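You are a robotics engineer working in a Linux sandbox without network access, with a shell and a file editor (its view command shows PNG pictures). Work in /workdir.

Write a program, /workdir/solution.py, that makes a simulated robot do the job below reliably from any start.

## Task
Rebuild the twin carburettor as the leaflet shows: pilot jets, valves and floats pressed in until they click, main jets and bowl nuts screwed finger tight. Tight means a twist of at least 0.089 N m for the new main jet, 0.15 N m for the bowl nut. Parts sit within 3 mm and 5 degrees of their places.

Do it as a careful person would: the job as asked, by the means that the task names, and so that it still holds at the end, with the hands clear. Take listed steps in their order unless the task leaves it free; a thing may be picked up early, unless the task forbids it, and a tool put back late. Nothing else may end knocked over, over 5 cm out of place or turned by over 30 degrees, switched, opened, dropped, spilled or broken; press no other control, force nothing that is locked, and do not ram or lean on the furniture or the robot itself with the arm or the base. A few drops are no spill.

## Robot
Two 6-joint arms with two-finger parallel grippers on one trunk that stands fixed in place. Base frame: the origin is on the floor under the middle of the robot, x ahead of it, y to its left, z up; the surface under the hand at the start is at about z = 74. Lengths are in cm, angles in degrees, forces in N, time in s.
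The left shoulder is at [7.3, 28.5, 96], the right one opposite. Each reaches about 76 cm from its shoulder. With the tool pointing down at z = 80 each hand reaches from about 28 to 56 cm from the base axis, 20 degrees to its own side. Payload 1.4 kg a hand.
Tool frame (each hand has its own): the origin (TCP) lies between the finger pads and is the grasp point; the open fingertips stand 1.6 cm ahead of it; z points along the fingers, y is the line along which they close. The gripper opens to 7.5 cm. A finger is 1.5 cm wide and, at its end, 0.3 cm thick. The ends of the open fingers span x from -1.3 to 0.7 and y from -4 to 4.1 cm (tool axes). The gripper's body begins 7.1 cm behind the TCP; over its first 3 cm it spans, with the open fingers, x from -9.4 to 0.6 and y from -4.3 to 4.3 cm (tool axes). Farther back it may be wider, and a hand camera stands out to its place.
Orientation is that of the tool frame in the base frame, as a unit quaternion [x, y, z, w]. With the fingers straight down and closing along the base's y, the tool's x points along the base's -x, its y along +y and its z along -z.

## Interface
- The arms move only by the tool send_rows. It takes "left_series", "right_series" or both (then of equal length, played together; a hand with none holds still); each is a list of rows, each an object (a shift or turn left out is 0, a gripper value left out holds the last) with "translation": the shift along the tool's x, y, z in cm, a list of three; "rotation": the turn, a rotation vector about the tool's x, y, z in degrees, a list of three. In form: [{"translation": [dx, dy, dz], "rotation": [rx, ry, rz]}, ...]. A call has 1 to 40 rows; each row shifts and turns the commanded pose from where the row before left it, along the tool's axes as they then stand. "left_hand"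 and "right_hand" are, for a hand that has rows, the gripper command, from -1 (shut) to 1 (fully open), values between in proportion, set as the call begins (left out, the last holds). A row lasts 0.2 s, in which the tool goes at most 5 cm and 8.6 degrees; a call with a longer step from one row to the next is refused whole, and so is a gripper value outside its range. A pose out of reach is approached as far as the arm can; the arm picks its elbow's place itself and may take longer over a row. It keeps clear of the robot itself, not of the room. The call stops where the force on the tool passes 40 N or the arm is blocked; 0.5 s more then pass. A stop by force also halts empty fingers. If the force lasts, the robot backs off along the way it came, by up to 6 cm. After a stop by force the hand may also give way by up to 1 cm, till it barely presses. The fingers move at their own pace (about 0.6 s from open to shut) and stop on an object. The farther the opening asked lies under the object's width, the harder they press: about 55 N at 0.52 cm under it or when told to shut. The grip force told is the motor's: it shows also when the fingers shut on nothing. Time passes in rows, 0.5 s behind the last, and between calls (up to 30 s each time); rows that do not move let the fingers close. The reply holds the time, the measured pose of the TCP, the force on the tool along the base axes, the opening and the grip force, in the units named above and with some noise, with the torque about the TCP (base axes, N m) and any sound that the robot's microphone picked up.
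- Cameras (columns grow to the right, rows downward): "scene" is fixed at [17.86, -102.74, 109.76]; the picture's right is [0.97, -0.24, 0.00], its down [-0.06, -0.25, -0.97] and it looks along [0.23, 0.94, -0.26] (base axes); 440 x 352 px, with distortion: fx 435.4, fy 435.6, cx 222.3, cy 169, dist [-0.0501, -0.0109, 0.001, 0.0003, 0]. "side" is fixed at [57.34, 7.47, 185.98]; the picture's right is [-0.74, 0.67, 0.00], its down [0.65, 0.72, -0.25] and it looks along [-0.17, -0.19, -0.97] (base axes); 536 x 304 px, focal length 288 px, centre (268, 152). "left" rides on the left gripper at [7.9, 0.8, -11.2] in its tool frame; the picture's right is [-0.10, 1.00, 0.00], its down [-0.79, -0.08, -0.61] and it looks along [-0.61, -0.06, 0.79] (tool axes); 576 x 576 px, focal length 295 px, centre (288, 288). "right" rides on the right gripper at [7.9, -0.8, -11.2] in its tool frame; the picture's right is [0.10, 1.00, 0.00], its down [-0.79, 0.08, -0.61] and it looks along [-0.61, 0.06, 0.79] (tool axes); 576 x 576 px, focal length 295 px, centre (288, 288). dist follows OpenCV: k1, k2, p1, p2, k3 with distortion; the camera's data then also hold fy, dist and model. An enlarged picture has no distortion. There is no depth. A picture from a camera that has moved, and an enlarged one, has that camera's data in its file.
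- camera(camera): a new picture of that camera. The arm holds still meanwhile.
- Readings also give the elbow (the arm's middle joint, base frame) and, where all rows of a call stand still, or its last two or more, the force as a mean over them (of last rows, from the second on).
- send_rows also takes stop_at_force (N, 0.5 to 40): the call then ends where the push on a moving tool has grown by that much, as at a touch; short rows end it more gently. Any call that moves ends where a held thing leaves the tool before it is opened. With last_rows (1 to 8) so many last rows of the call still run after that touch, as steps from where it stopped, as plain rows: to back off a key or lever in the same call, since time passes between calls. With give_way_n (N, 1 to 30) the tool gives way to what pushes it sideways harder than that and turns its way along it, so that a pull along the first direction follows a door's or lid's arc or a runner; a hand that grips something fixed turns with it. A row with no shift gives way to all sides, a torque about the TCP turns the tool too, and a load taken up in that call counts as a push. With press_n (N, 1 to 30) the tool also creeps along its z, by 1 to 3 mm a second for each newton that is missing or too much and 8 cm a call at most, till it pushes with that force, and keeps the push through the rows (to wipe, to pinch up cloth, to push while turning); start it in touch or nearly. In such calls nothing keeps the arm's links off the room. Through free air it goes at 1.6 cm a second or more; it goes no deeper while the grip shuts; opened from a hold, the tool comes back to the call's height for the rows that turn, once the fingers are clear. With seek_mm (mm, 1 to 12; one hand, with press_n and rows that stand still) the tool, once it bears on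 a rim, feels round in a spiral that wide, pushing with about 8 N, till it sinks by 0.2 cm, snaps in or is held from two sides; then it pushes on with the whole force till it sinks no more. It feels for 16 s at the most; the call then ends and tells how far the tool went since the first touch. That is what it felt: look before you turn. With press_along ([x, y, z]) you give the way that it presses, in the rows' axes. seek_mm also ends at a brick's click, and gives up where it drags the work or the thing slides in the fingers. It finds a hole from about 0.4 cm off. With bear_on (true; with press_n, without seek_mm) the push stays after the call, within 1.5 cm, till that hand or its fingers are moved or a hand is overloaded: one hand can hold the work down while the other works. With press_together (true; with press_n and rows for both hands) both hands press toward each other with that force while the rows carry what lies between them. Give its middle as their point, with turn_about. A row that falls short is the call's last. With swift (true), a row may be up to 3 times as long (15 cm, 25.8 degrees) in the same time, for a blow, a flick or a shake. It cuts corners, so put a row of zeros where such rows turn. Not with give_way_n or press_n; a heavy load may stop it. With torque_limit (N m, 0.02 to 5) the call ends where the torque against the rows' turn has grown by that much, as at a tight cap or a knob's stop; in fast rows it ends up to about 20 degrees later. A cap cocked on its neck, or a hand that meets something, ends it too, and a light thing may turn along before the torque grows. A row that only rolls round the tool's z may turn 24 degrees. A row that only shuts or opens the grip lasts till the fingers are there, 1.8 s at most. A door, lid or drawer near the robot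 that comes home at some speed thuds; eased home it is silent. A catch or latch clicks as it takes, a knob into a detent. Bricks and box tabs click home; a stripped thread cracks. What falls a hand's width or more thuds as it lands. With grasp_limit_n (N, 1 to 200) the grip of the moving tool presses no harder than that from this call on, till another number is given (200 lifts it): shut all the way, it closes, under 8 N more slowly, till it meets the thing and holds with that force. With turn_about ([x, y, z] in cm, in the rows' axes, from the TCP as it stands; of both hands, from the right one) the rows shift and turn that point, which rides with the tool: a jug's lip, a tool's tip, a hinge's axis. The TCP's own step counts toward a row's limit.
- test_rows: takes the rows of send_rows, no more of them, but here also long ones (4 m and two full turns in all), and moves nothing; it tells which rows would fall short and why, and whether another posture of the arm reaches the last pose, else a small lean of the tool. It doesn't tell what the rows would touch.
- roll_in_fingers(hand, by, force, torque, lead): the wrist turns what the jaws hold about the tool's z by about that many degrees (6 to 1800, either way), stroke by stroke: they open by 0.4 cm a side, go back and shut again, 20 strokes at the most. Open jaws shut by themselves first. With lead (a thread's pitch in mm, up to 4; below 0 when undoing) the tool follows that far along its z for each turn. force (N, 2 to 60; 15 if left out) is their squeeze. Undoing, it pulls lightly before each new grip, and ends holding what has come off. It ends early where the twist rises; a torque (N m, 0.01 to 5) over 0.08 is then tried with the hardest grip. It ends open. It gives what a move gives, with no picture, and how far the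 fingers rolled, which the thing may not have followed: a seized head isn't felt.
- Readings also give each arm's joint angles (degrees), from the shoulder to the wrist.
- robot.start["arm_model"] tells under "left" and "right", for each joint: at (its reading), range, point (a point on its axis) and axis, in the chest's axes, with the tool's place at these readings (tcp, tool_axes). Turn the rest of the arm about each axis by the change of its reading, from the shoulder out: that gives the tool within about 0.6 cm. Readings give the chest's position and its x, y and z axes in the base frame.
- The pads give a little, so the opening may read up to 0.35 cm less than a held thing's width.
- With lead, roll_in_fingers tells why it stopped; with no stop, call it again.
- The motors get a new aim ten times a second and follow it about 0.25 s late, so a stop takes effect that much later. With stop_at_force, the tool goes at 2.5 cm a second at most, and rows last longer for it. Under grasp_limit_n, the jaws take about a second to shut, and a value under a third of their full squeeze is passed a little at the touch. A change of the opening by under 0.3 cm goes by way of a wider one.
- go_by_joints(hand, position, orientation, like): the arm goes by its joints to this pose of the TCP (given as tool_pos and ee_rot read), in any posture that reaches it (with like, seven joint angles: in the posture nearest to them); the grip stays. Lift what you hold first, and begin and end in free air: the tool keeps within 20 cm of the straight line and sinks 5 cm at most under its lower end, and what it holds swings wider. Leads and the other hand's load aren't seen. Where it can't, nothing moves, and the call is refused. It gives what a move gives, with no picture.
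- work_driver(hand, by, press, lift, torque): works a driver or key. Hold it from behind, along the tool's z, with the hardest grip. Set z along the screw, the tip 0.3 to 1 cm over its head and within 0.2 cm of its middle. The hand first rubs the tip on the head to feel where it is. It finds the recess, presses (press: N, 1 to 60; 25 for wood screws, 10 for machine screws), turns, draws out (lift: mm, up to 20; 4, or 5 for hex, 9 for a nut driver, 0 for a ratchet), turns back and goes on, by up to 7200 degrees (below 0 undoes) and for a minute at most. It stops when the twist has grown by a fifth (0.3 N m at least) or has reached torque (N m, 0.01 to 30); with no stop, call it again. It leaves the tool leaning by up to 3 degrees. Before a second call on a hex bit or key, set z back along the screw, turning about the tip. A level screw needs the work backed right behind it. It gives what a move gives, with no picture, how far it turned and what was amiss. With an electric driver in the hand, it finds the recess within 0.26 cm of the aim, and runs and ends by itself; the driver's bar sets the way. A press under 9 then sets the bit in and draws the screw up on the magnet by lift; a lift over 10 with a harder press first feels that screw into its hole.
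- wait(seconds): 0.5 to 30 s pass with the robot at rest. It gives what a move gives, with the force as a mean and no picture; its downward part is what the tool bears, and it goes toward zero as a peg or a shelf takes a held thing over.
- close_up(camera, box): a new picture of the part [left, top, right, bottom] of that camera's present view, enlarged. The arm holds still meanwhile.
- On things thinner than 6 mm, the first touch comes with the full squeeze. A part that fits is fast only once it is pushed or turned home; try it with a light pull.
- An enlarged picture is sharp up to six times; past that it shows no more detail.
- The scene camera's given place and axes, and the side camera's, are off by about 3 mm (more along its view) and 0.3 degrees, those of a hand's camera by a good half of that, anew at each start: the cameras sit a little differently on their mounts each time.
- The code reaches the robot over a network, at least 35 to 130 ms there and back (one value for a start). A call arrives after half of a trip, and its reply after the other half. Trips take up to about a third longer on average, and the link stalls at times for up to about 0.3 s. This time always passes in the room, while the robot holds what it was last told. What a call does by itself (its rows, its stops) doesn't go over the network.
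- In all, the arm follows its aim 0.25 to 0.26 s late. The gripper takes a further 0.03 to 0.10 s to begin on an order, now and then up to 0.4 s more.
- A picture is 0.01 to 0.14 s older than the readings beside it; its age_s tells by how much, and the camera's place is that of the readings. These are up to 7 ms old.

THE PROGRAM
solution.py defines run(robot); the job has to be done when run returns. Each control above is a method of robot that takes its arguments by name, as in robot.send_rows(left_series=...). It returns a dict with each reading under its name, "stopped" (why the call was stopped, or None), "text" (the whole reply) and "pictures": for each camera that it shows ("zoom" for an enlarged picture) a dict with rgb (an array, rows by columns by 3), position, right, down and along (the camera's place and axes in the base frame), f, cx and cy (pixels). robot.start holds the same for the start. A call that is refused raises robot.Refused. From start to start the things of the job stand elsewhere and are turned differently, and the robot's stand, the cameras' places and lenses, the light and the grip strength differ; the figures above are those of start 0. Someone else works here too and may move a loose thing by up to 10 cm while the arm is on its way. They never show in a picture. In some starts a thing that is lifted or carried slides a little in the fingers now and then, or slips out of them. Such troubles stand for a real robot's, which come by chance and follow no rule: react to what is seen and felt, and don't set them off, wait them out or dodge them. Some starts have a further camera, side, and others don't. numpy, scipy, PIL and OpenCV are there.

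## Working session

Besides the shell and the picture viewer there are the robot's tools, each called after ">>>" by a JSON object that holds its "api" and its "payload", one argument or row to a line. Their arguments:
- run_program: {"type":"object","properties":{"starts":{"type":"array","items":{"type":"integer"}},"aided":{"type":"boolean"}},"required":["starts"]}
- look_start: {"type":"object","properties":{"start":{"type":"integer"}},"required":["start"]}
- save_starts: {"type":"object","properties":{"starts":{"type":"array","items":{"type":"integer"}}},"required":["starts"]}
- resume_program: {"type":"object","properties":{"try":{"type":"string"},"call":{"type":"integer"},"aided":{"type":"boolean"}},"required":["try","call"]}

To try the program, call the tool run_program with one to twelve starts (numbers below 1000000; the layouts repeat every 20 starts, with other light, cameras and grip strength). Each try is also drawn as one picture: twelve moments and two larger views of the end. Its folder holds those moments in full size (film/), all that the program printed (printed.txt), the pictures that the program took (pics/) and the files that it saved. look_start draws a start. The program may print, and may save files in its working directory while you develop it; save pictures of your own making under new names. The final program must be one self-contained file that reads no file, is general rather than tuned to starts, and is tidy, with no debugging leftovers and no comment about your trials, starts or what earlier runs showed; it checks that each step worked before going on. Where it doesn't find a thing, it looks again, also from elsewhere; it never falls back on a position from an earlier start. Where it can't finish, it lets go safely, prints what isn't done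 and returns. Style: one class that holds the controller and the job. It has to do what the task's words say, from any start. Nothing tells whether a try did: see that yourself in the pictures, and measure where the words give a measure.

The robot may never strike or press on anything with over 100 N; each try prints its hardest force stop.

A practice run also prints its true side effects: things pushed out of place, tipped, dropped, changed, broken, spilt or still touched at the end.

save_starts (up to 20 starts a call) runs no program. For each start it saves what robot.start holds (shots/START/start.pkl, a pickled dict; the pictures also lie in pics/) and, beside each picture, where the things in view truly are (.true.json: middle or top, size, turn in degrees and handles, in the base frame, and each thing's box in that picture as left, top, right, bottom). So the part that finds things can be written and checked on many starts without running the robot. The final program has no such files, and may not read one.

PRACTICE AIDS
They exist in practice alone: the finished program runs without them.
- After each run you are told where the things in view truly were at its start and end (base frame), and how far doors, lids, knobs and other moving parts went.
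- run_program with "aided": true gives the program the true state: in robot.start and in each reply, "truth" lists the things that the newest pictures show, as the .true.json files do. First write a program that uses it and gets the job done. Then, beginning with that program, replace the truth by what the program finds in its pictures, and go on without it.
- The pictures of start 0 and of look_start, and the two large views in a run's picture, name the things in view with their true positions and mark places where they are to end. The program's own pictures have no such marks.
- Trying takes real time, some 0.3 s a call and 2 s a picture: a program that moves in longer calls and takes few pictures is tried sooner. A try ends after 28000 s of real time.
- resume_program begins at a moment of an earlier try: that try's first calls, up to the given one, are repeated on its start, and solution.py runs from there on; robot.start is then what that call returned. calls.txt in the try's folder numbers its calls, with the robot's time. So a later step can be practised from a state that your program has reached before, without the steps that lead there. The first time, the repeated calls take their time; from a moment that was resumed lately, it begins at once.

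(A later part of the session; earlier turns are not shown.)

```bash
cd /workdir; cat src/h_control.py src/i_handling.py | head -c 29500
```

```text
from g_planning import *


# ---------------------------------------------------------------- the robot and the job

# How far (cm) the arm gives for each N that it bears down, without showing it in its readings.
GIVE = 0.025

# Poses of the left tool as x, y, z, yaw and pitch; the right one mirrors them.
PARKED = (22, 45, 100, 43, 5)
OUTLOOKS = ((26, 42, 100, 0, 0), (38, 44, 103, 10, 22), (41, 38, 100, -75, 20), (40, 26, 101, 75, 25),
            (40, 17, 104, -10, 27), (42, 5, 102, -75, 25), (27, 12, 100, 0, 0), (33, 14, 97, -110, 0))


class Rebuilder:
    """Drives the two arms and does the job. A step that does not work out raises RuntimeError."""

    def __init__(self, robot):
        self.robot, self.reading = robot, robot.start
        self.arms = {hand: Record(hand=hand, trim=np.zeros(len(TRIM_SPREAD)), swing=0.0, joints=None, command=None,
                                  lag=np.zeros(6), held=None, mishaps=[]) for hand in HANDS}
        self.things, self.carb = [OWN_STAND], None
        self.step, self.clicks = None, {}
        self.chance, self.inspected, self.slides = np.random.default_rng(0), [], 0
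        self.note(robot.start)
        for arm in self.arms.values():
            arm.mount = arm.given_mount = inverse(arm.read) @ camera_pose(robot.start["pictures"][arm.hand])

    # ------------------------------------------------------------ moving

    @property
    def clicked(self):
        """Whether the part of the present step has been heard to click in, and not to pop out again."""
        return self.clicks.get(self.step, False)

    def note(self, reading):
        self.reading = reading
        for sound in re.findall("snap|click|pop", " ".join(re.findall("(?m)^heard.*", reading.get("text", "")))):
            self.clicks[self.step] = sound != "pop"
        for hand, arm in self.arms.items():
            arm.read = shift(*reading[hand + "_tool_pos"])
            arm.read[:3, :3] = Rotation.from_quat(reading[hand + "_ee_rot"]).as_matrix()
            joints = backward(hand, arm.read)
            if arm.joints is not None:
                arm.swing = float(np.clip(arm.swing + math.degrees(joints[0] - arm.joints[0]) / 0.105, -1, 1))
            arm.joints, arm.opening = joints, reading[hand + "_opening"]
            arm.tool = true_tool(hand, arm.trim, joints, arm.swing)

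    def send(self, arm, poses, opening=None, pace=4.0, rest=0, load=0, **options):
        """Leads the tool through these true poses, by at most pace (cm) a row, and then rests for some rows.

        load: the push (N) with which the pads are to bear down there; the soft joints are wound up by that much.
        Tells whether it got through; a stop is a failure, except at a torque limit or a part that has clicked home.
        """
        steps, command = [], arm.joints if arm.command is None else arm.command
        last = forward(arm.hand, command + arm.lag)
        for pose in poses:
            before, command = command, read_joints(arm.hand, arm.trim, eased(arm, pose), arm.swing)
            if load:
                command += load_torques(arm.hand, backward(arm.hand, pose), apply(pose, PAD), -load * UP) / JOINT_STIFFNESS
            arm.lag = dragged(arm.lag, command, 3 * (command - before))
            aim = forward(arm.hand, command + arm.lag)
            whole = offset(last, aim)
            for between in blend(last, aim, max(1, math.ceil(max(length(whole[:3]) / pace, length(whole[3:]) / 8.4)))):
                steps.append(offset(last, between))
                last = between
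        if poses:
            arm.command = command if load else None
        rows = [{"translation": step[:3].tolist(), "rotation": step[3:].tolist()}
                for step in steps + [np.zeros(6)] * rest]
        if opening is not None:
            options[arm.hand + "_hand"] = min(1.0, opening / 3.75 - 1)
        for first in range(0, len(rows), 40):
            self.note(self.robot.send_rows(**{arm.hand + "_series": rows[first:first + 40]}, **options))
            if why := self.reading["stopped"]:
                arm.command, arm.lag = None, np.zeros(6)
                if "torque grew" in why or load and self.clicked and "blocked" in why:
                    return False
                raise RuntimeError(why)
        arm.lag = dragged(arm.lag, command, 0.4 * (command - arm.joints))
        return True

    def swing_to(self, arm, pose, **options):
        start, end = backward(arm.hand, arm.tool), backward(arm.hand, pose)
        count = 1 + int(np.degrees(abs(end - start).max()) / 5)
        return self.send(arm, [forward(arm.hand, joints) for joints in np.linspace(start, end, count + 1)[1:]], **options)

    # ------------------------------------------------------------ seeing

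    def picture(self, arm, box):
        taken = self.robot.close_up(camera=arm.hand, box=box)["pictures"]["zoom"]
        view = Record(hand=arm.hand, rgb=np.asarray(taken["rgb"], np.uint8), f=taken["f"], cache={}, swing=arm.swing,
                      centre=np.array([taken["cx"], taken["cy"]]) - 0.5, opening=arm.opening,
                      joints=backward(arm.hand, camera_pose(taken) @ inverse(arm.given_mount)))
        return self.placed(view)

    def placed(self, view):
        """Gives the view the camera's true pose, as far as it is known, and the hand as a screen before it."""
        arm = self.arms[view.hand]
        view.tool = true_tool(arm.hand, arm.trim, view.joints, view.swing)
        view.pose = true_camera(view, arm.trim, arm.mount)
        view.screens = [(hand_shape(round(view.opening, 1)), view.tool, 0.05)]
        return view

    def look(self, arm, point, width):
        """An enlarged picture about width (cm) across around the point, or None where that is out of sight."""
        lens = self.robot.start["pictures"][arm.hand]
        local, size = apply(inverse(arm.tool @ arm.mount), point), len(lens["rgb"])
        middle = size / 2 + lens["f"] * local[:2] / max(local[2], 1.0)
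        if middle.min() < 0 or middle.max() > size:
            return None
        side = int(np.clip(width * lens["f"] * length(local) / local[2] ** 2, size / 6, size))
        left, top = (int(value) for value in np.clip(middle - side / 2, 0, size - side))
        return self.picture(arm, [left, top, left + side, top + side])

    def find_mounts(self, views):
        """Shifts each camera on its hand until the open fingertips are seen where they are."""
        for arm in self.arms.values():
            shifts, tips = [], fingertips(arm.opening)
            own = [self.placed(view) for view in views if view.hand == arm.hand]
            for pair in zip(own[0:10:2], own[1:10:2]):
                pair = [Record(**{**vars(view), "pose": inverse(view.tool) @ view.pose, "screens": [], "cache": {}})
                        for view in pair]
                shifts.append(fit(tips, np.eye(4), pair, [0.2] * 3 + [0] * 3, (0.5, 0.4, 0.3, 0.2, 0.1, 0.05)).pose[:3, 3])
            arm.mount = shift(*-np.median(shifts, axis=0)) @ arm.mount

    def survey(self, scatter):
        """Pictures of the whole bench from both hands, taken from poses that stray by scatter (0 to 1)."""
        views = []
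        for arm in self.arms.values():
            self.swing_to(arm, self.outlook(arm, *PARKED), opening=7.5)
        for arm in self.arms.values():
            for outlook in OUTLOOKS:
                pose = self.outlook(arm, *outlook + scatter * self.chance.uniform(-1, 1, 5) * [0, 4, 0, 15, 0])
                self.swing_to(arm, forward(arm.hand, within_reach(arm.hand, pose)) if scatter else pose, rest=3)
                views += [self.picture(arm, [left, 0, left + 300, 300]) for left in (0, 276)]
            self.swing_to(arm, self.outlook(arm, *PARKED))
        return views

    def calibrate(self, views):
        """Finds the joints' offsets and the cameras' true places, and corrects the views by them."""
        self.find_mounts(views)
        matches = bench_matches(views)
        if len(matches) < 60:
            raise RuntimeError("the bench shows too little pattern to calibrate the arms")
        trims = solve_trims(views, matches, {hand: arm.mount for hand, arm in self.arms.items()})
        for hand, arm in self.arms.items():
            arm.trim = trims[hand]
        self.find_mounts(views)
        self.note(self.reading)
        for view in views:
            self.placed(view)

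    @staticmethod
    def outlook(arm, x, y, z, yaw, pitch):
        side = 1 if arm.hand == "left" else -1
        return shift(x, side * y, z) @ pointing(side * yaw, pitch)
    # ------------------------------------------------------------ keeping track of things

    def others(self, *apart):
        return [thing for thing in self.things if not any(thing is one for one in apart)]

    def loose(self, kind):
        return [thing for thing in self.things if thing.kind is kind and thing.chamber is None]

    def fitted(self, kind, chamber):
        return next((thing for thing in self.things if thing.kind is kind and thing.chamber == chamber), None)

    def lose(self, part, how):
        self.things = self.others(part)
        raise RuntimeError(f"the {part.kind.name} {how}")

    def seat_of(self, kind, chamber):
        return self.carb.pose @ CHAMBERS[chamber] @ kind.seat

    def own_seat(self, part):
        """The seat of a part that is in its chamber, turned about its axis as the part is."""
        return twisted_like(part.kind, self.seat_of(part.kind, part.chamber), part.pose)

    def large_seated(self, *apart):
        """The large parts on the carburettor, and the shape of its chambers with them."""
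        large = [thing for thing in self.others(*apart) if thing.chamber is not None and not thing.kind.lying]
        return large, assembly(tuple((thing.kind.name, thing.chamber) for thing in large))

    def move_carb(self, pose):
        change = pose @ inverse(self.carb.pose)
        self.carb.pose = pose
        for thing in self.things:
            if thing.chamber is not None:
                thing.pose = change @ thing.pose

    def search(self, wanted, attempt):
        """Looks over the bench for the things of the job, and then closely at doubtful spots for those still missing."""
        self.use(None)
        views = self.survey(min(attempt, 1))
        if self.carb is None:
            self.calibrate(views)
        self.show("survey", views)
        for view in views:
            prepare(view)
        self.things = [thing for thing in self.things
                       if thing.kind.seat is None and thing.kind is not TRAY or thing.pose[2, 3] > BENCH + RIM - 2]
        if self.carb:
            found = [one for one in find_large(Record(**{**vars(CARB), "shape": self.large_seated()[1]}), views, self.things[:1])
                     if one.proof > 0.42 and one.pose[:3, 0] @ self.carb.pose[:3, 0] > 0]
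            self.move_carb(max(found, key=lambda one: one.proof, default=self.carb).pose)
        spots = find_things(views, self.things)
        del views
        self.trace("FOUND", [kind.name for kind in missing(self.things)], np.round(spots[:8], 1).tolist())
        self.carb = next((thing for thing in self.things if thing.kind is CARB), None)
        if self.carb is None:
            raise RuntimeError("the carburettor is not to be seen")
        ranks = [rank + 5 * sum(length(spot - old) < 1.5 for old in self.inspected) for rank, spot in enumerate(spots)]
        for count, spot in enumerate(spots[i] for i in np.argsort(ranks)):
            lacking = any(kind.lying for kind in missing(self.things))
            if lacking and count < (8 if self.loose(wanted) else 8 + 4 * attempt) and vacant(self.things, spot, 0.5):
                self.inspect(spot)
        self.save("search")

    def go_and_see(self, point, turned):
        """Brings a hand's camera near the point; gives that arm, or None where there is no such place."""
        vantage = best_vantage(self.arms.values(), self.things, point, turned)
        if vantage:
            self.travel(self.use(vantage.hand), vantage.tool, 7.5)
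        return vantage and self.arms[vantage.hand]

    def inspect(self, spot):
        """Looks at the spot from two sides, and takes note of a small part that stands or lies there."""
        views = [self.look(arm, spot, 9) for turned in (-45, 45) if (arm := self.go_and_see(spot, turned))]
        found = find_closely(spot, views, self.things) if views else []
        self.show("inspect", views, spot, found)
        admit(found, [], self.things, 0.56)
        self.inspected += [spot] if vacant(self.things, spot, 0.5) else []

    def locate(self, arm, part, radius):
        """Looks for a resting part within radius of where it is thought to be.

        Tells whether it is there, or None where that place is out of sight.
        """
        kind, middle = part.kind, middle_of(part)
        view, screens = self.look(arm, middle, kind.size + 2 * radius), screens_near(self.others(part), middle)
        if not in_sight(kind, part.pose, view, screens):
            self.trace("out of sight")
            return None
        found = find_again(part, view, radius, screens)
        self.show("locate", view, looks(kind, part.pose), part.pose, found)
        if not proved(kind, found, view):
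            return False
        part.pose = squared(kind, found.pose)
        return True

    def locate_boards(self, arm, point):
        """Measures the pose of a board that is close to the point."""
        for board in self.loose(TRAY):
            if clearance(TRAY.shape, board.pose, [point], 4) < 4 and (view := self.look(arm, point, 18)):
                found = fit(TRAY.shape, board.pose, [view], [0.3, 0.3, 0.1, 0.1, 0.1, 1], np.geomspace(0.6, 0.1, 6),
                            screens_near(self.others(board), point))
                self.show("board", view, TRAY.shape, board.pose, found)
                if found.share > 0.3:
                    board.pose = found.pose

    def locate_carb(self, arm, chamber, width, *unproved):
        """Measures the carburettor's pose from the edges of its chambers and of the large parts on them."""
        middle, (large, shape) = (self.carb.pose @ CHAMBERS[chamber])[:3, 3], self.large_seated(*unproved)
        screens = screens_near(self.others(self.carb, arm.held, *large), middle)
        if arm.held:
            screens.append((arm.held.kind.shape, arm.tool @ arm.held.grip, 0.05))
        level = shift(*middle[:2], BENCH + RIM) @ turn("z", heading(self.carb.pose[:3, 0]))
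        for reach, yaws, size in ((0.8, (0,), width), (3, range(-6, 7, 2), max(width, 24))):
            view = self.look(arm, middle, size)
            found = match(shape, [level @ turn("z", yaw) @ inverse(CHAMBERS[chamber]) for yaw in yaws], view, reach,
                          [0.3, 0.3, 0.2, 0.4, 0.4, 1], screens)
            self.show("carb", view, shape, self.carb.pose, found)
            if found.share > 0.4:
                self.move_carb(found.pose)
                return
        raise RuntimeError("the carburettor is not where it was")

    def locate_held(self, arm):
        """Measures how the part lies in the fingers, unless other things hide it."""
        part, kind = arm.held, arm.held.kind
        middle = apply(arm.tool @ part.grip, kind.middle)
        screens = screens_near(self.others(part), middle)
        for margin, most in ((0.8, 24), (2.0, 60)) if arm.opening > part.width / 2 else ():
            view = self.look(arm, middle, kind.size + 2 * margin)
            if not in_sight(kind, view.tool @ part.grip, view, screens):
                return
            poses = [view.tool @ shift(*PAD) @ turn("y", swung) @ shift(*-PAD) @ part.grip @ turn("z", twist)
                     for swung in sorted(range(-most, most + 1, 6), key=abs) for twist in twists_of(kind)]
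            found = match(kind.shape, poses, view, margin, [0.2, 0.2, 0.2, 1.5, 1.5, 3 if kind.period else 0],
                          screens, 1.25)
            self.show("held", view, kind.shape, view.tool @ part.grip, found)
            if proved(kind, found, view):
                part.grip = twisted_like(kind, inverse(view.tool) @ found.pose, part.grip)
                return
        raise RuntimeError(f"the {kind.name} is not seen in the hand")

    # ------------------------------------------------------------ handling

    def travel(self, arm, goal, opening=None):
        poses = route(arm, eased(arm, goal), self.others(arm.held), max(arm.opening, opening or 0))
        self.send(arm, poses, opening, rest=2)

    def use(self, hand):
        """Parks the other arm and gives this one."""
        for arm in self.arms.values():
            parked = self.outlook(arm, *PARKED)
            if arm.hand != hand and length(arm.tool[:3, 3] - parked[:3, 3]) > 6:
                self.travel(arm, parked)
        return self.arms.get(hand)

    def arm_at_work(self):
        return min(self.arms.values(), key=lambda arm: length((arm.tool - self.carb.pose)[:3, 3]))

    def settle(self, arm, goal, tolerance, depth=0.2):
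        """Small moves until the pads or the held part's pins are within tolerance (cm) sideways and depth in height.

        Each move lands a little at random, so the demand is eased from one to the next.
        """
        marks, wound = marks_of(arm), np.zeros(6)
        for attempt in itertools.count():
            errors, ease = apply(goal, marks) - apply(arm.tool, marks), 0.015 * max(0, attempt - 1)
            if length(errors[:, :2]).max() < tolerance + ease and abs(errors[:, 2]).max() < depth + ease:
                self.trace("settled", attempt, errors[0])
                return
            if attempt > 12 or length((forward(arm.hand, arm.joints + wound) - arm.read)[:3, 3]) > 2:
                arm.command = arm.joints + wound
                self.trace("held up", attempt, errors[0], self.reading[arm.hand + "_contact_force"], np.degrees(wound))
                raise RuntimeError("something holds the hand up")
            aim = nudged(arm.tool, offset(arm.tool, goal) * (0.85 if attempt else 1))
            self.send(arm, [aim], pace=0.6)
            wound += read_joints(arm.hand, arm.trim, aim, arm.swing) - arm.joints

    def pick(self, arm, part, carry):
        """Takes the part up as planned; tells False where it has to be planned anew."""
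        take, station, planned = carry.take, carry.start, part.pose
        hold = inverse(planned) @ take.tool
        clear = apply(planned, part.kind.shape.corners)[:, 2].max() - apply(take.tool, TIP)[:, 2].min() + 0.4
        self.travel(arm, raised(take.tool, station.lift), free_opening(station, take))
        there = self.locate(arm, part, 1.5)
        if there is None:
            raise RuntimeError(f"the {part.kind.name} is out of the hand's sight")
        if not there:
            self.lose(part, "is not where it was")
        if take.room < 0.5 and part.pose[2, 3] < BENCH + 2:
            self.locate_boards(arm, middle_of(part))
            station.scene = surroundings(self.others(part), middle_of(part), 28)
        if not alike(planned, part.pose, 0.7, 10) or room_at(station, take, part.pose @ hold) < min(0, take.room - 0.15):
            return False
        for height in (clear, 0.25):
            self.settle(arm, raised(part.pose @ hold, height), 0.1, 0.25)
        if self.locate(arm, part, 0.6) is False:
            raise RuntimeError(f"the {part.kind.name} is not seen between the fingers")
        self.settle(arm, part.pose @ hold, 0.06, 0.08)
        if part.kind.lying:
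            self.send(arm, [], take.width + 0.1 if arm.opening > take.width + 0.45 else None, rest=1)
            self.settle(arm, part.pose @ hold, 0.18, 0.15)
        if part.kind is GASKET and (short := apply(hold, TIP)[:, 2].min()) > -0.05:
            self.send(arm, [raised(part.pose @ hold, -0.1 - short)], pace=0.2, rest=2, load=1.5)
            self.trace("tips down", short, self.reading[arm.hand + "_contact_force"])
        self.grasp(arm, part, take.width, part.kind.squeeze)
        self.send(arm, [raised(arm.tool, station.lift)], pace=0.8)
        return True

    def grasp(self, arm, part, width, force):
        """Shuts the fingers, which centre the part and turn a hexagon's flats to themselves."""
        grip = inverse(arm.tool) @ part.pose
        aside = apply(grip, part.kind.middle)[1]
        grip[1, 3] -= aside if abs(aside) < width else 0
        twist = heading(grip[1]) - 90 if part.kind.lying and abs(grip[1, 2]) < 0.7 else 0
        part.grip, part.width = grip @ turn("z", twist), width
        self.send(arm, [], 0, rest=1, grasp_limit_n=force)
        self.trace("shut", arm.opening, self.reading[arm.hand + "_gripper_force"], apply(inverse(part.grip), PAD))
        if not 0.8 * width - 0.1 < arm.opening < min(1.2 * width, width + 0.4):
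            self.send(arm, [], max(width, arm.opening) + 0.5, rest=1)
            raise RuntimeError(f"the fingers missed the {part.kind.name}")
        arm.held = part

    def let_go(self, arm, spare, lift):
        """Opens the fingers and draws them up. Where they jam, it tries other openings, and at last lifts the part out."""
        part, tool = arm.held, arm.tool
        part.pose = squared(part.kind, tool @ part.grip)
        for pull, less in ((0.5, 0), (1, 0.06), (1.5, -0.06)):
            self.send(arm, [], part.width + spare - less, rest=1, grasp_limit_n=30)
            self.send(arm, [raised(tool, lift)], pace=0.6, rest=1, load=-pull)
            self.trace("rose", arm.tool[:3, 3] - tool[:3, 3], arm.opening)
            if arm.tool[2, 3] > tool[2, 3] + 0.6 * lift:
                arm.held = None
                return
        self.send(arm, [tool], 0, pace=0.6, grasp_limit_n=part.kind.squeeze)
        if not part.kind.twist:
            part.chamber = None
            for pull in range(2, 15, 2):
                if arm.tool[2, 3] < tool[2, 3] + 0.7:
                    self.send(arm, [raised(tool, 1)], pace=0.3, rest=1, load=-pull)
        raise RuntimeError(f"the fingers jam beside the {part.kind.name}")

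    def bring(self, arm, station_at, pose):
        """Carries the held part until it hangs over the pose, however it lies or slides in the fingers."""
        part = arm.held
        for looked in range(5):
            station = station_at([arm], self.others(part), part.kind, pose, part)
            way = best_way(station, (arm.hand, 0))
            if way.cost == math.inf and looked:
                raise RuntimeError(f"the {part.kind.name} lies awkwardly in the fingers")
            if way.cost < math.inf:
                self.trace("bring", way.cost, way.room, np.degrees(backward(arm.hand, way.tool)).round())
                start, goal = arm.tool, raised(way.tool, station.lift)
                if not alike(start, goal, 0.6, 4):
                    self.travel(arm, goal)
                if looked and alike(start, goal, 1.2, 12):
                    return
            self.locate_held(arm)
        raise RuntimeError(f"the {part.kind.name} keeps sliding in the fingers")

    def over(self, arm, pose, height):
        """The tool pose that holds the part that high over the pose, or over the nearest one that looks the same."""
        grip = arm.held.grip
        return raised(twisted_like(arm.held.kind, pose, arm.tool @ grip) @ inverse(grip), height)

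    def height_over(self, arm, pose):
        pins = arm.held.kind.pins
        return float((apply(arm.tool @ arm.held.grip, pins) - apply(pose, pins))[:, 2].mean())

    def lower(self, arm, pose, height, most):
        """Lowers the held part step by step, bearing down with at most that many N; tells whether it got that low."""
        force = 0
        while (left := self.height_over(arm, pose)) > height and force <= most and not self.clicked:
            self.send(arm, [self.over(arm, pose, max(left - 0.45, height - 0.2))], pace=0.2, rest=1, load=force)
            self.trace("lower", force, self.rel(arm, pose))
            if self.height_over(arm, pose) > left - 0.15:
                force += 1.7
        return left <= height or self.clicked

    def put_down(self, arm, pose):
        part, self.clicks[self.step] = arm.held, False
        self.settle(arm, self.over(arm, pose, 0.6), 0.15)
        self.lower(arm, pose, -1.2, 2)
        self.send(arm, [arm.tool], pace=0.6)
        self.let_go(arm, 0.8, 3)
        if self.locate(arm, part, 1.2) is False:
            self.lose(part, "did not stay where it was put")

    def slide_away(self, board, part):
        """Takes the board by its rack, and slides it a little away from a part that no grip gets at."""
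        move = best_slide(self.things, board, part)
        station = rest_station(self.arms.values(), self.others(board), TRAY, board.pose)
        way = cheapest_way(station)
        if way.cost == math.inf or self.slides == 2:
            self.lose(part, "cannot be brought to its seat")
        arm = self.use(way.arm.hand)
        self.travel(arm, raised(way.tool, station.lift), free_opening(station, way))
        self.settle(arm, way.tool, 0.4, 0.5)
        self.send(arm, [], 0, rest=1, grasp_limit_n=25)
        self.slides += 1
        self.attempt(lambda: self.send(arm, [shift(*move) @ arm.tool], pace=0.25))
        self.send(arm, [], way.width + 0.8, rest=1)
        self.send(arm, [raised(arm.tool, station.lift)], pace=0.8)
        board.pose = shift(*move) @ board.pose
        self.search(part.kind, 0)

    # ------------------------------------------------------------ fitting

    def insert(self, arm, chamber):
        """Sets the held part into its seat or onto its thread, trying a little aside where it stands on a rim."""
        kind, self.clicks[self.step] = arm.held.kind, False
        self.locate_carb(arm, chamber, kind.outlook + 3)
        seat = self.seat_of(kind, chamber)
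        self.settle(arm, self.over(arm, seat, self.height_over(arm, seat) - 0.3), 0.15, 0.5)
        asides = np.vstack([circle(0, 0, 2), circle(0.12, 0, 4)[[2, 0, 1, 3]], circle(0.22, 0, 6)])
        for aside in apply(turn("z", heading(arm.tool[:3, 1]) - 90), asides):
            self.settle(arm, self.over(arm, shift(*aside) @ self.seat_of(kind, chamber), kind.entry + 0.5), 0.12)
            self.locate_carb(arm, chamber, kind.outlook)
            seat = shift(*aside) @ self.seat_of(kind, chamber)
            self.settle(arm, self.over(arm, seat, kind.entry + 0.25), 0.05)
            self.trace("hover", self.rel(arm, seat))
            if self.lower(arm, seat, kind.entry - kind.sink, 3.5) and self.push_home(arm, seat):
                return
            self.send(arm, [raised(arm.tool, kind.entry + 0.9 - self.height_over(arm, seat))], pace=0.5, rest=1)
            self.locate_held(arm)
        raise RuntimeError(f"the {kind.name} does not go in")

    def push_home(self, arm, seat):
        """Takes a part that has entered down to its stop, and tells whether it got there.

        One that has to click is pushed harder until it does, and again if it pops out as the hand eases off.
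        """
        kind = arm.held.kind
        if kind is GASKET:
            self.lower(arm, seat, 0.4, 1)
        for kept in (0, 0.6, 1.2):
            for force in range(4, kind.push + 1, 3) if kind.push else () if kind is GASKET else (0, 3):
                self.send(arm, [self.over(arm, seat, kind.thread)], pace=0.3, rest=3, load=force)
                self.trace("press", force, self.rel(arm, seat))
                if self.clicked:
                    break
            clicked, down = self.clicked, self.height_over(arm, seat) + GIVE * kind.push < 0.3
            self.send(arm, [arm.tool], pace=0.5, load=kept)
            if self.clicked or not clicked:
                break
        return self.clicked or down or not kind.push

    def check_seated(self, arm, part):
        """Sees that the part sits in its place, looking from elsewhere too before it concludes that it doesn't.

        One that merely stands too high stays assigned to its chamber; one that is farther off counts as loose again.
        """
        kind, chamber, error, part.done = part.kind, part.chamber, None, False
        top = apply(self.own_seat(part), (0, 0, kind.height + 0.05 if kind.lying else 4.5))
        for turned in (None, -45, 45, -75, 75):
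            arm = arm if turned is None else self.go_and_see(top, turned)
            if arm:
                self.locate_carb(arm, chamber, kind.outlook + 3, part)
                part.pose = seat = self.own_seat(part)
                if self.locate(arm, part, 0.8) and part.pose[2, 3] > seat[2, 3] - 0.35:
                    error = offset(seat @ shift(*kind.middle), part.pose @ shift(*kind.middle))
                    self.trace("SEATED?", error)
                    if length(error[:3]) < 0.3 and length(error[3:5]) < 5:
                        part.pose, part.done = seat, self.clicked or not kind.push
                        return
        if error is None:
            self.lose(part, "is not seen in its place")
        part.pose = nudged(self.own_seat(part) @ shift(*kind.middle), error) @ shift(*-kind.middle)
        part.chamber = chamber if length(error[:2]) < 0.3 and length(error[3:5]) < 8 else None
        self.clicks[kind.name, chamber] = False
        raise RuntimeError(f"the {kind.name} does not sit in its place")

    def press_again(self, part):
        """Grips a part that stands too high in its seat and pushes it home once more; gives the arm that holds it."""
        kind = part.kind
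        statio
```

```bash
cd /workdir; cat src/h_control.py src/i_handling.py | tail -c +29501; cat src/g_planning.py
```

```text
n = seat_station(self.arms.values(), self.others(part), kind, self.own_seat(part))
        way = cheapest_way(station)
        if way.cost == math.inf:
            raise RuntimeError(f"no hand has room to press the {kind.name}")
        arm, hold, proud = self.use(way.arm.hand), inverse(station.pose) @ way.tool, (part.pose - station.pose)[2, 3]
        self.travel(arm, raised(way.tool, station.lift), way.width + max(0.35, kind.release))
        for height, tolerance in ((0.9, 0.12), (0, 0.07)):
            self.locate_carb(arm, part.chamber, kind.outlook + 3, part)
            self.settle(arm, raised(self.own_seat(part) @ hold, proud + height), tolerance, tolerance + 0.03)
        if not self.attempt(self.grasp, arm, part, way.width, kind.squeeze):
            self.lose(part, "is not felt in its seat")
        self.push_home(arm, self.own_seat(part))
        return arm

    def take_head(self, part):
        """Grips a part that stands on its thread, where the hand has the longest stroke before it."""
        kind, seat = part.kind, self.own_seat(part)
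        part.pose = raised(seat, np.clip(part.pose[2, 3] - seat[2, 3], 0, kind.thread))
        plan = best_strokes(self.arms.values(), self.others(part), kind, part.pose)
        if plan.hand is None:
            raise RuntimeError(f"no hand has room to turn the {kind.name}")
        arm = self.use(plan.hand)
        self.travel(arm, raised(plan.tool, 1.6), kind.holds[0].width + 1.2)
        for height, tolerance in ((0.3, 0.15), (0, 0.07)):
            if not self.locate(arm, part, 0.6):
                raise RuntimeError(f"the {kind.name} is not seen on its thread")
            yaw = heading(arm.tool[:3, 1]) - 90 - heading(part.pose[:3, 0])
            hold = hold_pose(kind, kind.holds[0], yaw - wrap(yaw, 60), plan.pitch)
            self.settle(arm, raised(part.pose @ hold, height), tolerance, tolerance + 0.03)
        self.grasp(arm, part, kind.holds[0].width, 50)
        return arm

    def stroke(self, arm):
        """Turns the held part clockwise as far as the arm can; tells by how much, and if it bore its full twist.

        The joints' friction sets the stop by torque off early, so the last degrees are made in steps, each read at rest.
        """
        twist, axis = arm.held.kind.twist, aimed(arm.tool @ arm.held.grip, UP)
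        start, firm = self.over(arm, axis, 0), 0
        span = spin_range(arm, start, axis, -1, surroundings(self.others(arm.held), axis[:3, 3], 25), arm.opening)
        self.send(arm, [start], load=2)
        turned = span
        if not self.send(arm, [spun(start, axis, -degrees) for degrees in range(5, span + 1, 5)], load=2, torque_limit=twist):
            turned = wrap(heading(start[:3, 1]) - heading(arm.tool[:3, 1]) - 90) + 90
            while turned < span and firm < 2:
                turned += 3
                self.send(arm, [spun(start, axis, -turned)], rest=2, load=2)
                firm = firm + 1 if self.reading[arm.hand + "_ft_torque"][2] > twist else 0
                self.trace("tighten", turned, self.reading[arm.hand + "_ft_torque"][2], arm.opening)
        self.trace("stroke", span, wrap(heading(start[:3, 1]) - heading(arm.tool[:3, 1]) - 90) + 90, self.rel(arm, self.seat_of(arm.held.kind, arm.held.chamber)))
        self.send(arm, [arm.tool])
        return turned, firm == 2

    def screw(self, arm):
        """Screws the held part, which stands on its thread, tight; gives the arm that made the last stroke.

        The threads take over two turns, so a part that is tight sooner has to prove so again in a fresh grip.
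        """
        part, total, tight = arm.held, 0, False
        for _ in range(30):
            was_tight, (turned, tight) = tight, self.stroke(arm)
            total += turned
            self.let_go(arm, 1.2, 1.6)
            if tight and (was_tight or total > 900):
                return arm
            arm = self.take_head(part)
        raise RuntimeError(f"the {part.kind.name} does not get tight")
from f_finding import *


# ---------------------------------------------------------------- planning

PAD = np.array([0.2, 0.0, 1.28])
TIP = np.array([[-0.38, 0.0, 1.6], [0.63, 0.0, 1.6]])
EYE = np.array([7.9, 0.0, -11.2])


def room(scene, arm, tool, opening, stroke=0, floor=BENCH):
    """The least distance between the scene, its floor included, and the hand, whose fingers close by stroke."""
    least, wrist = math.inf, joint_frames(arm.hand, backward(arm.hand, tool))[3] @ shift(*LINKS[4][0])
    hand = hand_shape(round(opening, 1), round(stroke, 2))
    for shape, cloud, pose in ((hand, hand.cloud, tool), (WRIST.shape, WRIST.cloud, wrist)):
        points = apply(pose, cloud)
        lowest = points[:, 2].min()
        least = min(least, lowest - floor, clearance(scene, np.eye(4), points),
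                    clearance(shape, pose, scene.cloud[scene.cloud[:, 2] > lowest - 1.5], 1.5))
    return least


def cramp(arm, tool, opening):
    """How near (cm) the hand is to being kept off the robot's stand; the robot judges that by its raw readings."""
    read = forward(arm.hand, read_joints(arm.hand, arm.trim, tool))
    return 1.5 - room(surroundings([OWN_STAND], read[:3, 3], 25), arm, read, opening, floor=0)


def within_reach(hand, tool):
    """The joint angles for this pose, held a little inside their ranges."""
    return np.clip(backward(hand, tool), JOINT_RANGE[:, 0] + 0.1, JOINT_RANGE[:, 1] - 0.1)


def marks_of(arm):
    """The points (tool axes) by which the hand is aimed: the pins of the part that it holds, or else the pads."""
    return apply(arm.held.grip, arm.held.kind.pins) if arm.held else PAD[None]


def eased(arm, tool):
    """The pose, leant outward about the hand's marks as far as it takes to keep the elbow off its full stretch."""
    pivot = shift(*apply(tool, marks_of(arm).mean(0))) @ turn("z", heading(tool[:3, 3] - ARM_BASE[arm.hand]))
    poses = (pivot @ turn("y", -degrees) @ inverse(pivot) @ tool for degrees in np.arange(0, 8, 0.2))
    return next((pose for pose in poses if read_joints(arm.hand, arm.trim, pose)[2] > math.radians(-56)), tool)


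def strain(arm, tool, lift):
    """How awkward it is for the arm to stand at this pose and lift (cm) over it; infinite out of reach."""
    if length(tool[:3, 3] - ARM_BASE[arm.hand]) > 72:
        return math.inf
    joints = read_joints(arm.hand, arm.trim, tool)
    margin = min(joint_margin(joints), (math.degrees(joints[2]) + 63) / 2.5)
    if margin > 2 and lift:
        above = read_joints(arm.hand, arm.trim, raised(tool, lift))
        margin = min(margin, joint_margin(np.r_[above[:2], joints[2], above[3:]]))
    if margin < 2:
        return math.inf
    return 8 / min(margin, 16) + 2 * max(0.0, abs(joints[4]) - 0.7) + 2 * max(0.0, abs(joints[0]) - 1.0)


def tips_over(tool, level):
    return raised(tool, max(0.0, level - apply(tool, TIP)[:, 2].min()))


def hold_pose(kind, hold, yaw, pitch):
    """The tool in the part's axes."""
    tool = turn("z", yaw) @ shift(*hold.point) @ hold.turn @ pointing(0, pitch) @ shift(*-PAD)
    return tips_over(tool, kind.ledge) if hold.point[2] > kind.ledge and hold.turn[2, 2] == 1 else tool


@functools.lru_cache(maxsize=None)
def grips_for(name):
    """The ways in which the fingers can hold a part without touching the rest of it."""
    kind = next(kind for kind in (*LEAFLET_ORDER, TRAY) if kind.name == name)
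    holds = [(hold, 0) for hold in kind.holds] + [(hold, 6 - 3.5 * hold.turn[2, 2]) for hold in kind.makeshifts]
    pitches = [pitch for pitch in range(-180, 180, 5) if pitch % 10 == 0 or 30 < abs(pitch) < 150]
    pitches += [-25, -15, -5, 5, 15, 22.5, 25, 27.5] if kind is VALVE else []
    grips = [Record(tool=hold_pose(kind, hold, 0, pitch), width=hold.width, cost=cost)
             for hold, cost in holds for pitch in pitches]
    return [grip for grip in grips
            if clearance(hand_shape(round(grip.width + 0.1, 1)), grip.tool, kind.shape.points) > 0
            and clearance(hand_shape(round(grip.width + 1.4, 1), 1.1), grip.tool, kind.shape.points) > 0.09]


def make_station(arms, things, kind, pose, grips, **traits):
    """A place where a part is taken or left, with the ways in which each hand may reach it with each grip.

    traits: how high the hand comes and leaves over it (lift), how much wider (spare) and narrower (pinch) than
    the part the fingers may be there, the least room that they may have, the cost of not seeing the place from over it (blind), and the
    lean of the tool that counts as awkward.
    """
    ways, yaws = {}, range(0, 360, 180 if lies(kind, pose) else kind.period or (5 if len(grips) == 1 else 10))
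    floor = apply(pose, kind.cloud)[:, 2].min() if lies(kind, pose) else floor_at(things, pose[:3, 3])
    level = [(number, grip) for number, grip in enumerate(grips) if abs(pose[2] @ grip.tool[:, 1]) < 0.8]
    for (number, grip), yaw in itertools.product(level, yaws):
        tool = pose @ turn("z", yaw) @ grip.tool
        lean = math.degrees(math.atan2(-tool[2, 0], -tool[2, 2]))
        for arm in arms if -58 < lean < min(73, 4.2 * traits["lean"]) else ():
            tool = tips_over(tool, 0.12 + (floor_at(things, apply(tool, PAD)) if kind is GASKET else floor))
            ways.setdefault((arm.hand, number), []).append(
                Record(arm=arm, tool=tool, width=grip.width, cost=grip.cost + ((lean - 8) / traits["lean"]) ** 2, strain=None, room=None))
    bounds = {key: min(way.cost for way in ways[key]) for key in ways}
    return Record(kind=kind, pose=pose, ways=ways, bounds=bounds, scene=surroundings(things, pose[:3, 3], 28, 0.3), **traits)


def present_grip(held):
    return held and [Record(tool=inverse(held.grip), width=held.width, cost=0)]


def rest_station(arms, things, kind, pose, held=None):
    return make_station(arms, things, kind, pose, present_grip(held) or grips_for(kind.name),
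                        lift=2.5 if kind.lying else 3.2, spare=0.3 if kind.lying else 0.6, pinch=0.25, least=-0.15, blind=30, lean=22)


def seat_station(arms, things, kind, pose, held=None):
    grips = present_grip(held) or [grip for grip in grips_for(kind.name) if grip.cost == 0]
    return make_station(arms, things, kind, pose, grips, spare=0.2, pinch=0.05, least=-kind.graze[bool(held)], blind=1.5, lean=20 - kind.push / 3,
                        lift=max(kind.entry + 1.2, (3 if kind.lying else 4.1) - kind.seat[2, 3]))


def room_at(station, way, tool):
    return room(station.scene, way.arm, tool, way.width + station.spare, station.spare + station.pinch)


def best_way(station, key):
    """The cheapest of a station's ways for one hand and grip; strain and room are counted in as they are needed."""
    while True:
        way = min(station.ways.get(key, ()), key=lambda way: way.cost, default=Record(cost=math.inf))
        if way.cost == math.inf or way.room is not None:
            station.bounds[key] = way.cost
            return way
        if way.strain is None:
            plumb = abs(way.tool[:2, 2] @ unit(way.tool[:2, 3] - ARM_BASE[key[0]][:2])) < 0.1
            way.strain = strain(way.arm, way.tool, station.lift) + 0.6 * plumb
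            way.cost += way.strain + 5 * sum(alike(tool, way.tool, 4, 12) for tool in way.arm.mishaps)
            way.cost += 1.0 if way.arm.held and not alike(way.arm.tool, way.tool, math.inf, 11) else 0
            continue
        above = raised(way.tool, station.lift)
        way.room = room_at(station, way, way.tool)
        if way.room > station.least:
            way.room = min(way.room, room_at(station, way, above))
        blind = sum(share * hidden(station.scene, np.eye(4), apply(tool, EYE), apply(way.tool, [PAD]))[0]
                    for tool, share in ((above, 1), (way.tool, 0.1)))
        way.cost += station.blind * blind + (3 * cramp(way.arm, way.tool, way.width + 1) if way.tool[0, 3] < 30 else 0)
        way.cost += 0.8 / (way.room - station.least + 0.05) if way.room > station.least else math.inf


def cheapest_way(station):
    return min((best_way(station, key) for key in station.ways), key=lambda way: way.cost, default=Record(cost=math.inf))


def free_opening(station, way):
    """The widest opening at which the fingers keep about as clear of other things as of the part."""
    least = min(0.0, way.room) - 0.02
    spares = (spare for spare in (1.4, 1.1, 0.8, 0.55) if room(station.scene, way.arm, way.tool, way.width + 1.6 * spare) > least)
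    return min(7.5, way.width + next(spares, station.spare))


def best_carry(start, end, limit):
    """The cheapest grip, if under the limit, with which one hand takes a part at one station to the other."""
    best, bounds = None, ((bound + end.bounds.get(key, limit), key) for key, bound in start.bounds.items() if bound < limit)
    for bound, key in sorted(bounds):
        if bound < limit:
            take = best_way(start, key)
            if take.cost < limit and take.cost + (leave := best_way(end, key)).cost < limit:
                limit = take.cost + leave.cost
                best = Record(cost=limit, hand=key[0], start=start, end=end, take=take, leave=leave)
    return best


def free_poses(kind, things, lying):
    """Poses on, beside or between the boards in which the part can be set down clear of all else."""
    def clear(cloud):
        return clearance(scene, np.eye(4), np.maximum(cloud, cloud.min(0) + 0.7 * UP)) > 0.6

    scene = surroundings(things, BENCH * UP, 120)
    boards = [thing.pose for thing in things if thing.kind is TRAY]
    spots = [apply(board, (side * x, y, 0)) for board in boards for side in SIDES
             for x, y in ((4.4, -9.6), (13.5, -9), (13.5, -2), (2, -4.5), (5, -0.5), (5, 6))]
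    spots += [share * apply(boards[0], (0, y, 0)) + (1 - share) * apply(boards[-1], (0, y, 0))
              for share in (0.4, 0.5, 0.6) for y in (-9, -3) if len(boards) > 1]
    turns = [turn("z", yaw) for yaw in range(0, kind.period or 1, 30 if kind.period < 360 else 45)]
    turns += [turn("z", yaw) @ on_its_side(kind)[0] for yaw in range(0, 360, 45) if lying and kind.lying]
    poses = [board @ shift(5, 5.8, 1.8) for board in boards if kind is GASKET]
    for spot in spots:
        floor = floor_at(things, spot)
        poses += [shift(*spot[:2], floor) @ one for one in turns if floor < BENCH + 1 or kind.lying and not lies(kind, one)]
    return [pose for pose in poses if clear(apply(pose, kind.cloud))]


def best_chain(arms, things, part, seat, relays):
    """The cheapest carries that bring a part to its seat; at a relay between two it is set down and taken anew."""
    kind, toll = part.kind, 7
    start, end = rest_station(arms, things, kind, part.pose), seat_station(arms, things, kind, seat)
    best, chains, stops = Record(cost=150, carries=[]), [Record(cost=0, carries=[], end=start)], None
    for done in range(relays + 1):
        for chain in chains:
            if carry := best_carry(chain.end, end, best.cost - chain.cost):
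                best = Record(cost=chain.cost + carry.cost, carries=chain.carries + [carry])
        if best.cost < (done + 2) * toll or done == relays:
            break
        stops = stops or [rest_station(arms, things, kind, pose) for pose in free_poses(kind, things, part.pose[2, 2] < 0.7)]
        starts, chains = sorted(chains, key=lambda chain: chain.cost)[:40], []
        for stop in stops:
            limit, cheapest = best.cost - 3, []
            for chain in starts:
                if carry := best_carry(chain.end, stop, limit - chain.cost - toll):
                    limit = chain.cost + toll + carry.cost
                    cheapest = [Record(cost=limit, carries=chain.carries + [carry], end=stop)]
            chains += cheapest
    return best


def best_refuge(arm, things):
    """The station and the way by which a hand most easily gets rid of what it holds; at a pinch, as it hangs."""
    def underside(pose):
        return np.r_[apply(pose, kind.middle)[:2], apply(pose, kind.cloud)[:, 2].min()]

    def as_it_hangs(pose):
        hanging = pointing(heading(pose[:3, 3] - ARM_BASE[arm.hand]), 15) @ arm.held.grip
        return shift(*underside(pose) - underside(hanging)) @ hanging

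    kind = arm.held.kind
    poses = free_poses(kind, things, True)
    for choice in (poses, map(as_it_hangs, poses)):
        stations = (rest_station([arm], things, kind, pose, arm.held) for pose in choice)
        if options := [(one, way) for one in stations if (way := best_way(one, (arm.hand, 0))).cost < math.inf]:
            return min(options, key=lambda option: option[1].cost)
    raise RuntimeError(f"there is no place for the {kind.name}")


def find_obstacle(arms, things, part, seat):
    """The board or loose part without which the part could be brought to its seat, or else the nearest loose one."""
    def distance(thing):
        return clearance(thing.kind.shape, thing.pose, [middle_of(part) + UP], 8)

    def in_the_way(thing):
        return best_chain(arms, [other for other in things if other is not thing], part, seat, 2).carries

    near = sorted((thing for thing in things if thing.kind.holds and thing.chamber is None and distance(thing) < 8
                   and floor_at([thing], middle_of(part)) == BENCH), key=distance)
    return next(itertools.chain(filter(in_the_way, near), (thing for thing in near if thing.kind is not TRAY)), None)


def best_removal(arms, things, obstacle, point):
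    """The cheapest carry, if any, that takes a loose part well away from the point."""
    start, best = rest_station(arms, things, obstacle.kind, obstacle.pose), None
    for pose in free_poses(obstacle.kind, things, obstacle.pose[2, 2] < 0.7):
        if length(pose[:3, 3] - point) > 8 + obstacle.kind.size / 2:
            best = best_carry(start, rest_station(arms, things, obstacle.kind, pose), best.cost if best else 60) or best
    return best


def best_slide(things, board, part):
    """The move of 2 cm that takes the board farthest from the part and bumps nothing."""
    def worth(move):
        pose = shift(*move) @ board.pose
        return clearance(TRAY.shape, pose, [middle_of(part) + 1.5 * UP], 6) + 5 * clearance(TRAY.shape, pose, beside, 0.2)

    beside = np.vstack([apply(thing.pose, thing.kind.cloud) for thing in things
                        if floor_at([board], middle_of(thing)) == BENCH])
    return max(circle(2, 0, 8) @ board.pose[:3, :3].T * [1, 1, 0], key=worth)


def best_vantage(arms, things, point, turned):
    """A hand and a pose from which its camera sees the point from near by, turned about that much to one side."""
    scene, options = surroundings(things, point, 30), []
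    for arm, yaw, pitch, back in itertools.product(arms, range(-75, 76, 15), (0, 15, 30, 45), (9, 14, 20)):
        tool = shift(*point) @ pointing(heading(point - ARM_BASE[arm.hand]) + yaw, pitch) @ shift(-2, 0, -back)
        options.append((strain(arm, tool, 0) + abs(yaw - turned) / 20 + abs(pitch - 15) / 15 + back / 4, arm, tool))
    for cost, arm, tool in sorted(options, key=lambda option: option[0]):
        if cost < math.inf and room(scene, arm, tool, 7.5, 6) > 1.4 and not hidden(scene, np.eye(4), apply(tool, EYE), point + circle(0.45, 0, 6)).any():
            return Record(hand=arm.hand, tool=tool)
    return None


def route(arm, goal, things, opening):
    """Tool poses that lead to the goal, as low as the things on the way allow."""
    start = arm.tool
    scene = surroundings(things, (start[:3, 3] + goal[:3, 3]) / 2, length(start[:3, 3] - goal[:3, 3]) / 2 + 25)
    best = -math.inf, None
    for height in (0, 84, 89, 93, 97, 101, 105):
        knots = [within_reach(arm.hand, raised(end, height - end[2, 3])) for end in (start, goal) if end[2, 3] < height]
        knots = [backward(arm.hand, start), *knots, backward(arm.hand, goal)]
        poses = [forward(arm.hand, joints) for a, b in zip(knots, knots[1:])
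                 for joints in np.linspace(a, b, 2 + int(np.max(np.degrees(abs(b - a)) / [4, 5, 5, 7, 7, 8])))[1:]]
        worst = 0.0
        for pose in poses[:-1]:
            gap = room(scene, arm, pose, opening)
            if arm.held:
                load = apply(pose @ arm.held.grip, arm.held.kind.cloud[::3])
                gap = min(gap, clearance(scene, np.eye(4), load), load[:, 2].min() - BENCH)
            worst = min(worst, gap - min(1.4, *(0.3 * length(pose[:3, 3] - end[:3, 3]) for end in (start, goal))))
            if worst <= best[0]:
                break
        else:
            best = worst, poses
        if worst == 0:
            break
    return best[1]


def spin_range(arm, tool, about, way, scene, opening):
    """How far (degrees) the tool can be spun that way round."""
    least = min(0.0, room(scene, arm, tool, opening) - 0.1)
    for degrees in range(5, 200, 5):
        pose = spun(tool, about, way * degrees)
        if strain(arm, pose, 0.5) > 2.2 or degrees % 15 == 0 and room(scene, arm, pose, opening) < least:
            return degrees - 5
    return degrees


def best_strokes(arms, things, kind, pose):
    """The hand and the pose from which it can give a screwed part its longest strokes."""
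    scene, best = surroundings(things, pose[:3, 3], 25), Record(worth=-math.inf, hand=None)
    for arm, pitch in itertools.product(arms, range(0, 55, 5)):
        outward = heading(pose[:3, 3] - ARM_BASE[arm.hand]) - heading(pose[:3, 0])
        tool = pose @ hold_pose(kind, kind.holds[0], outward, pitch)
        if strain(arm, tool, 2) < 2.2 and room(scene, arm, tool, kind.holds[0].width + 1.4) > -0.05:
            back, forth = (spin_range(arm, tool, pose, way, scene, kind.holds[0].width + 1.4) for way in (1, -1))
            worth = min(back + forth, (back + forth) // 60 * 60 + 15, 195) - 1.5 * pitch
            if back + forth >= 60 and worth > best.worth:
                best = Record(worth=worth, hand=arm.hand, tool=spun(tool, pose, back - (back + outward) % 60),
                              span=back + forth, pitch=pitch)
    return best
```

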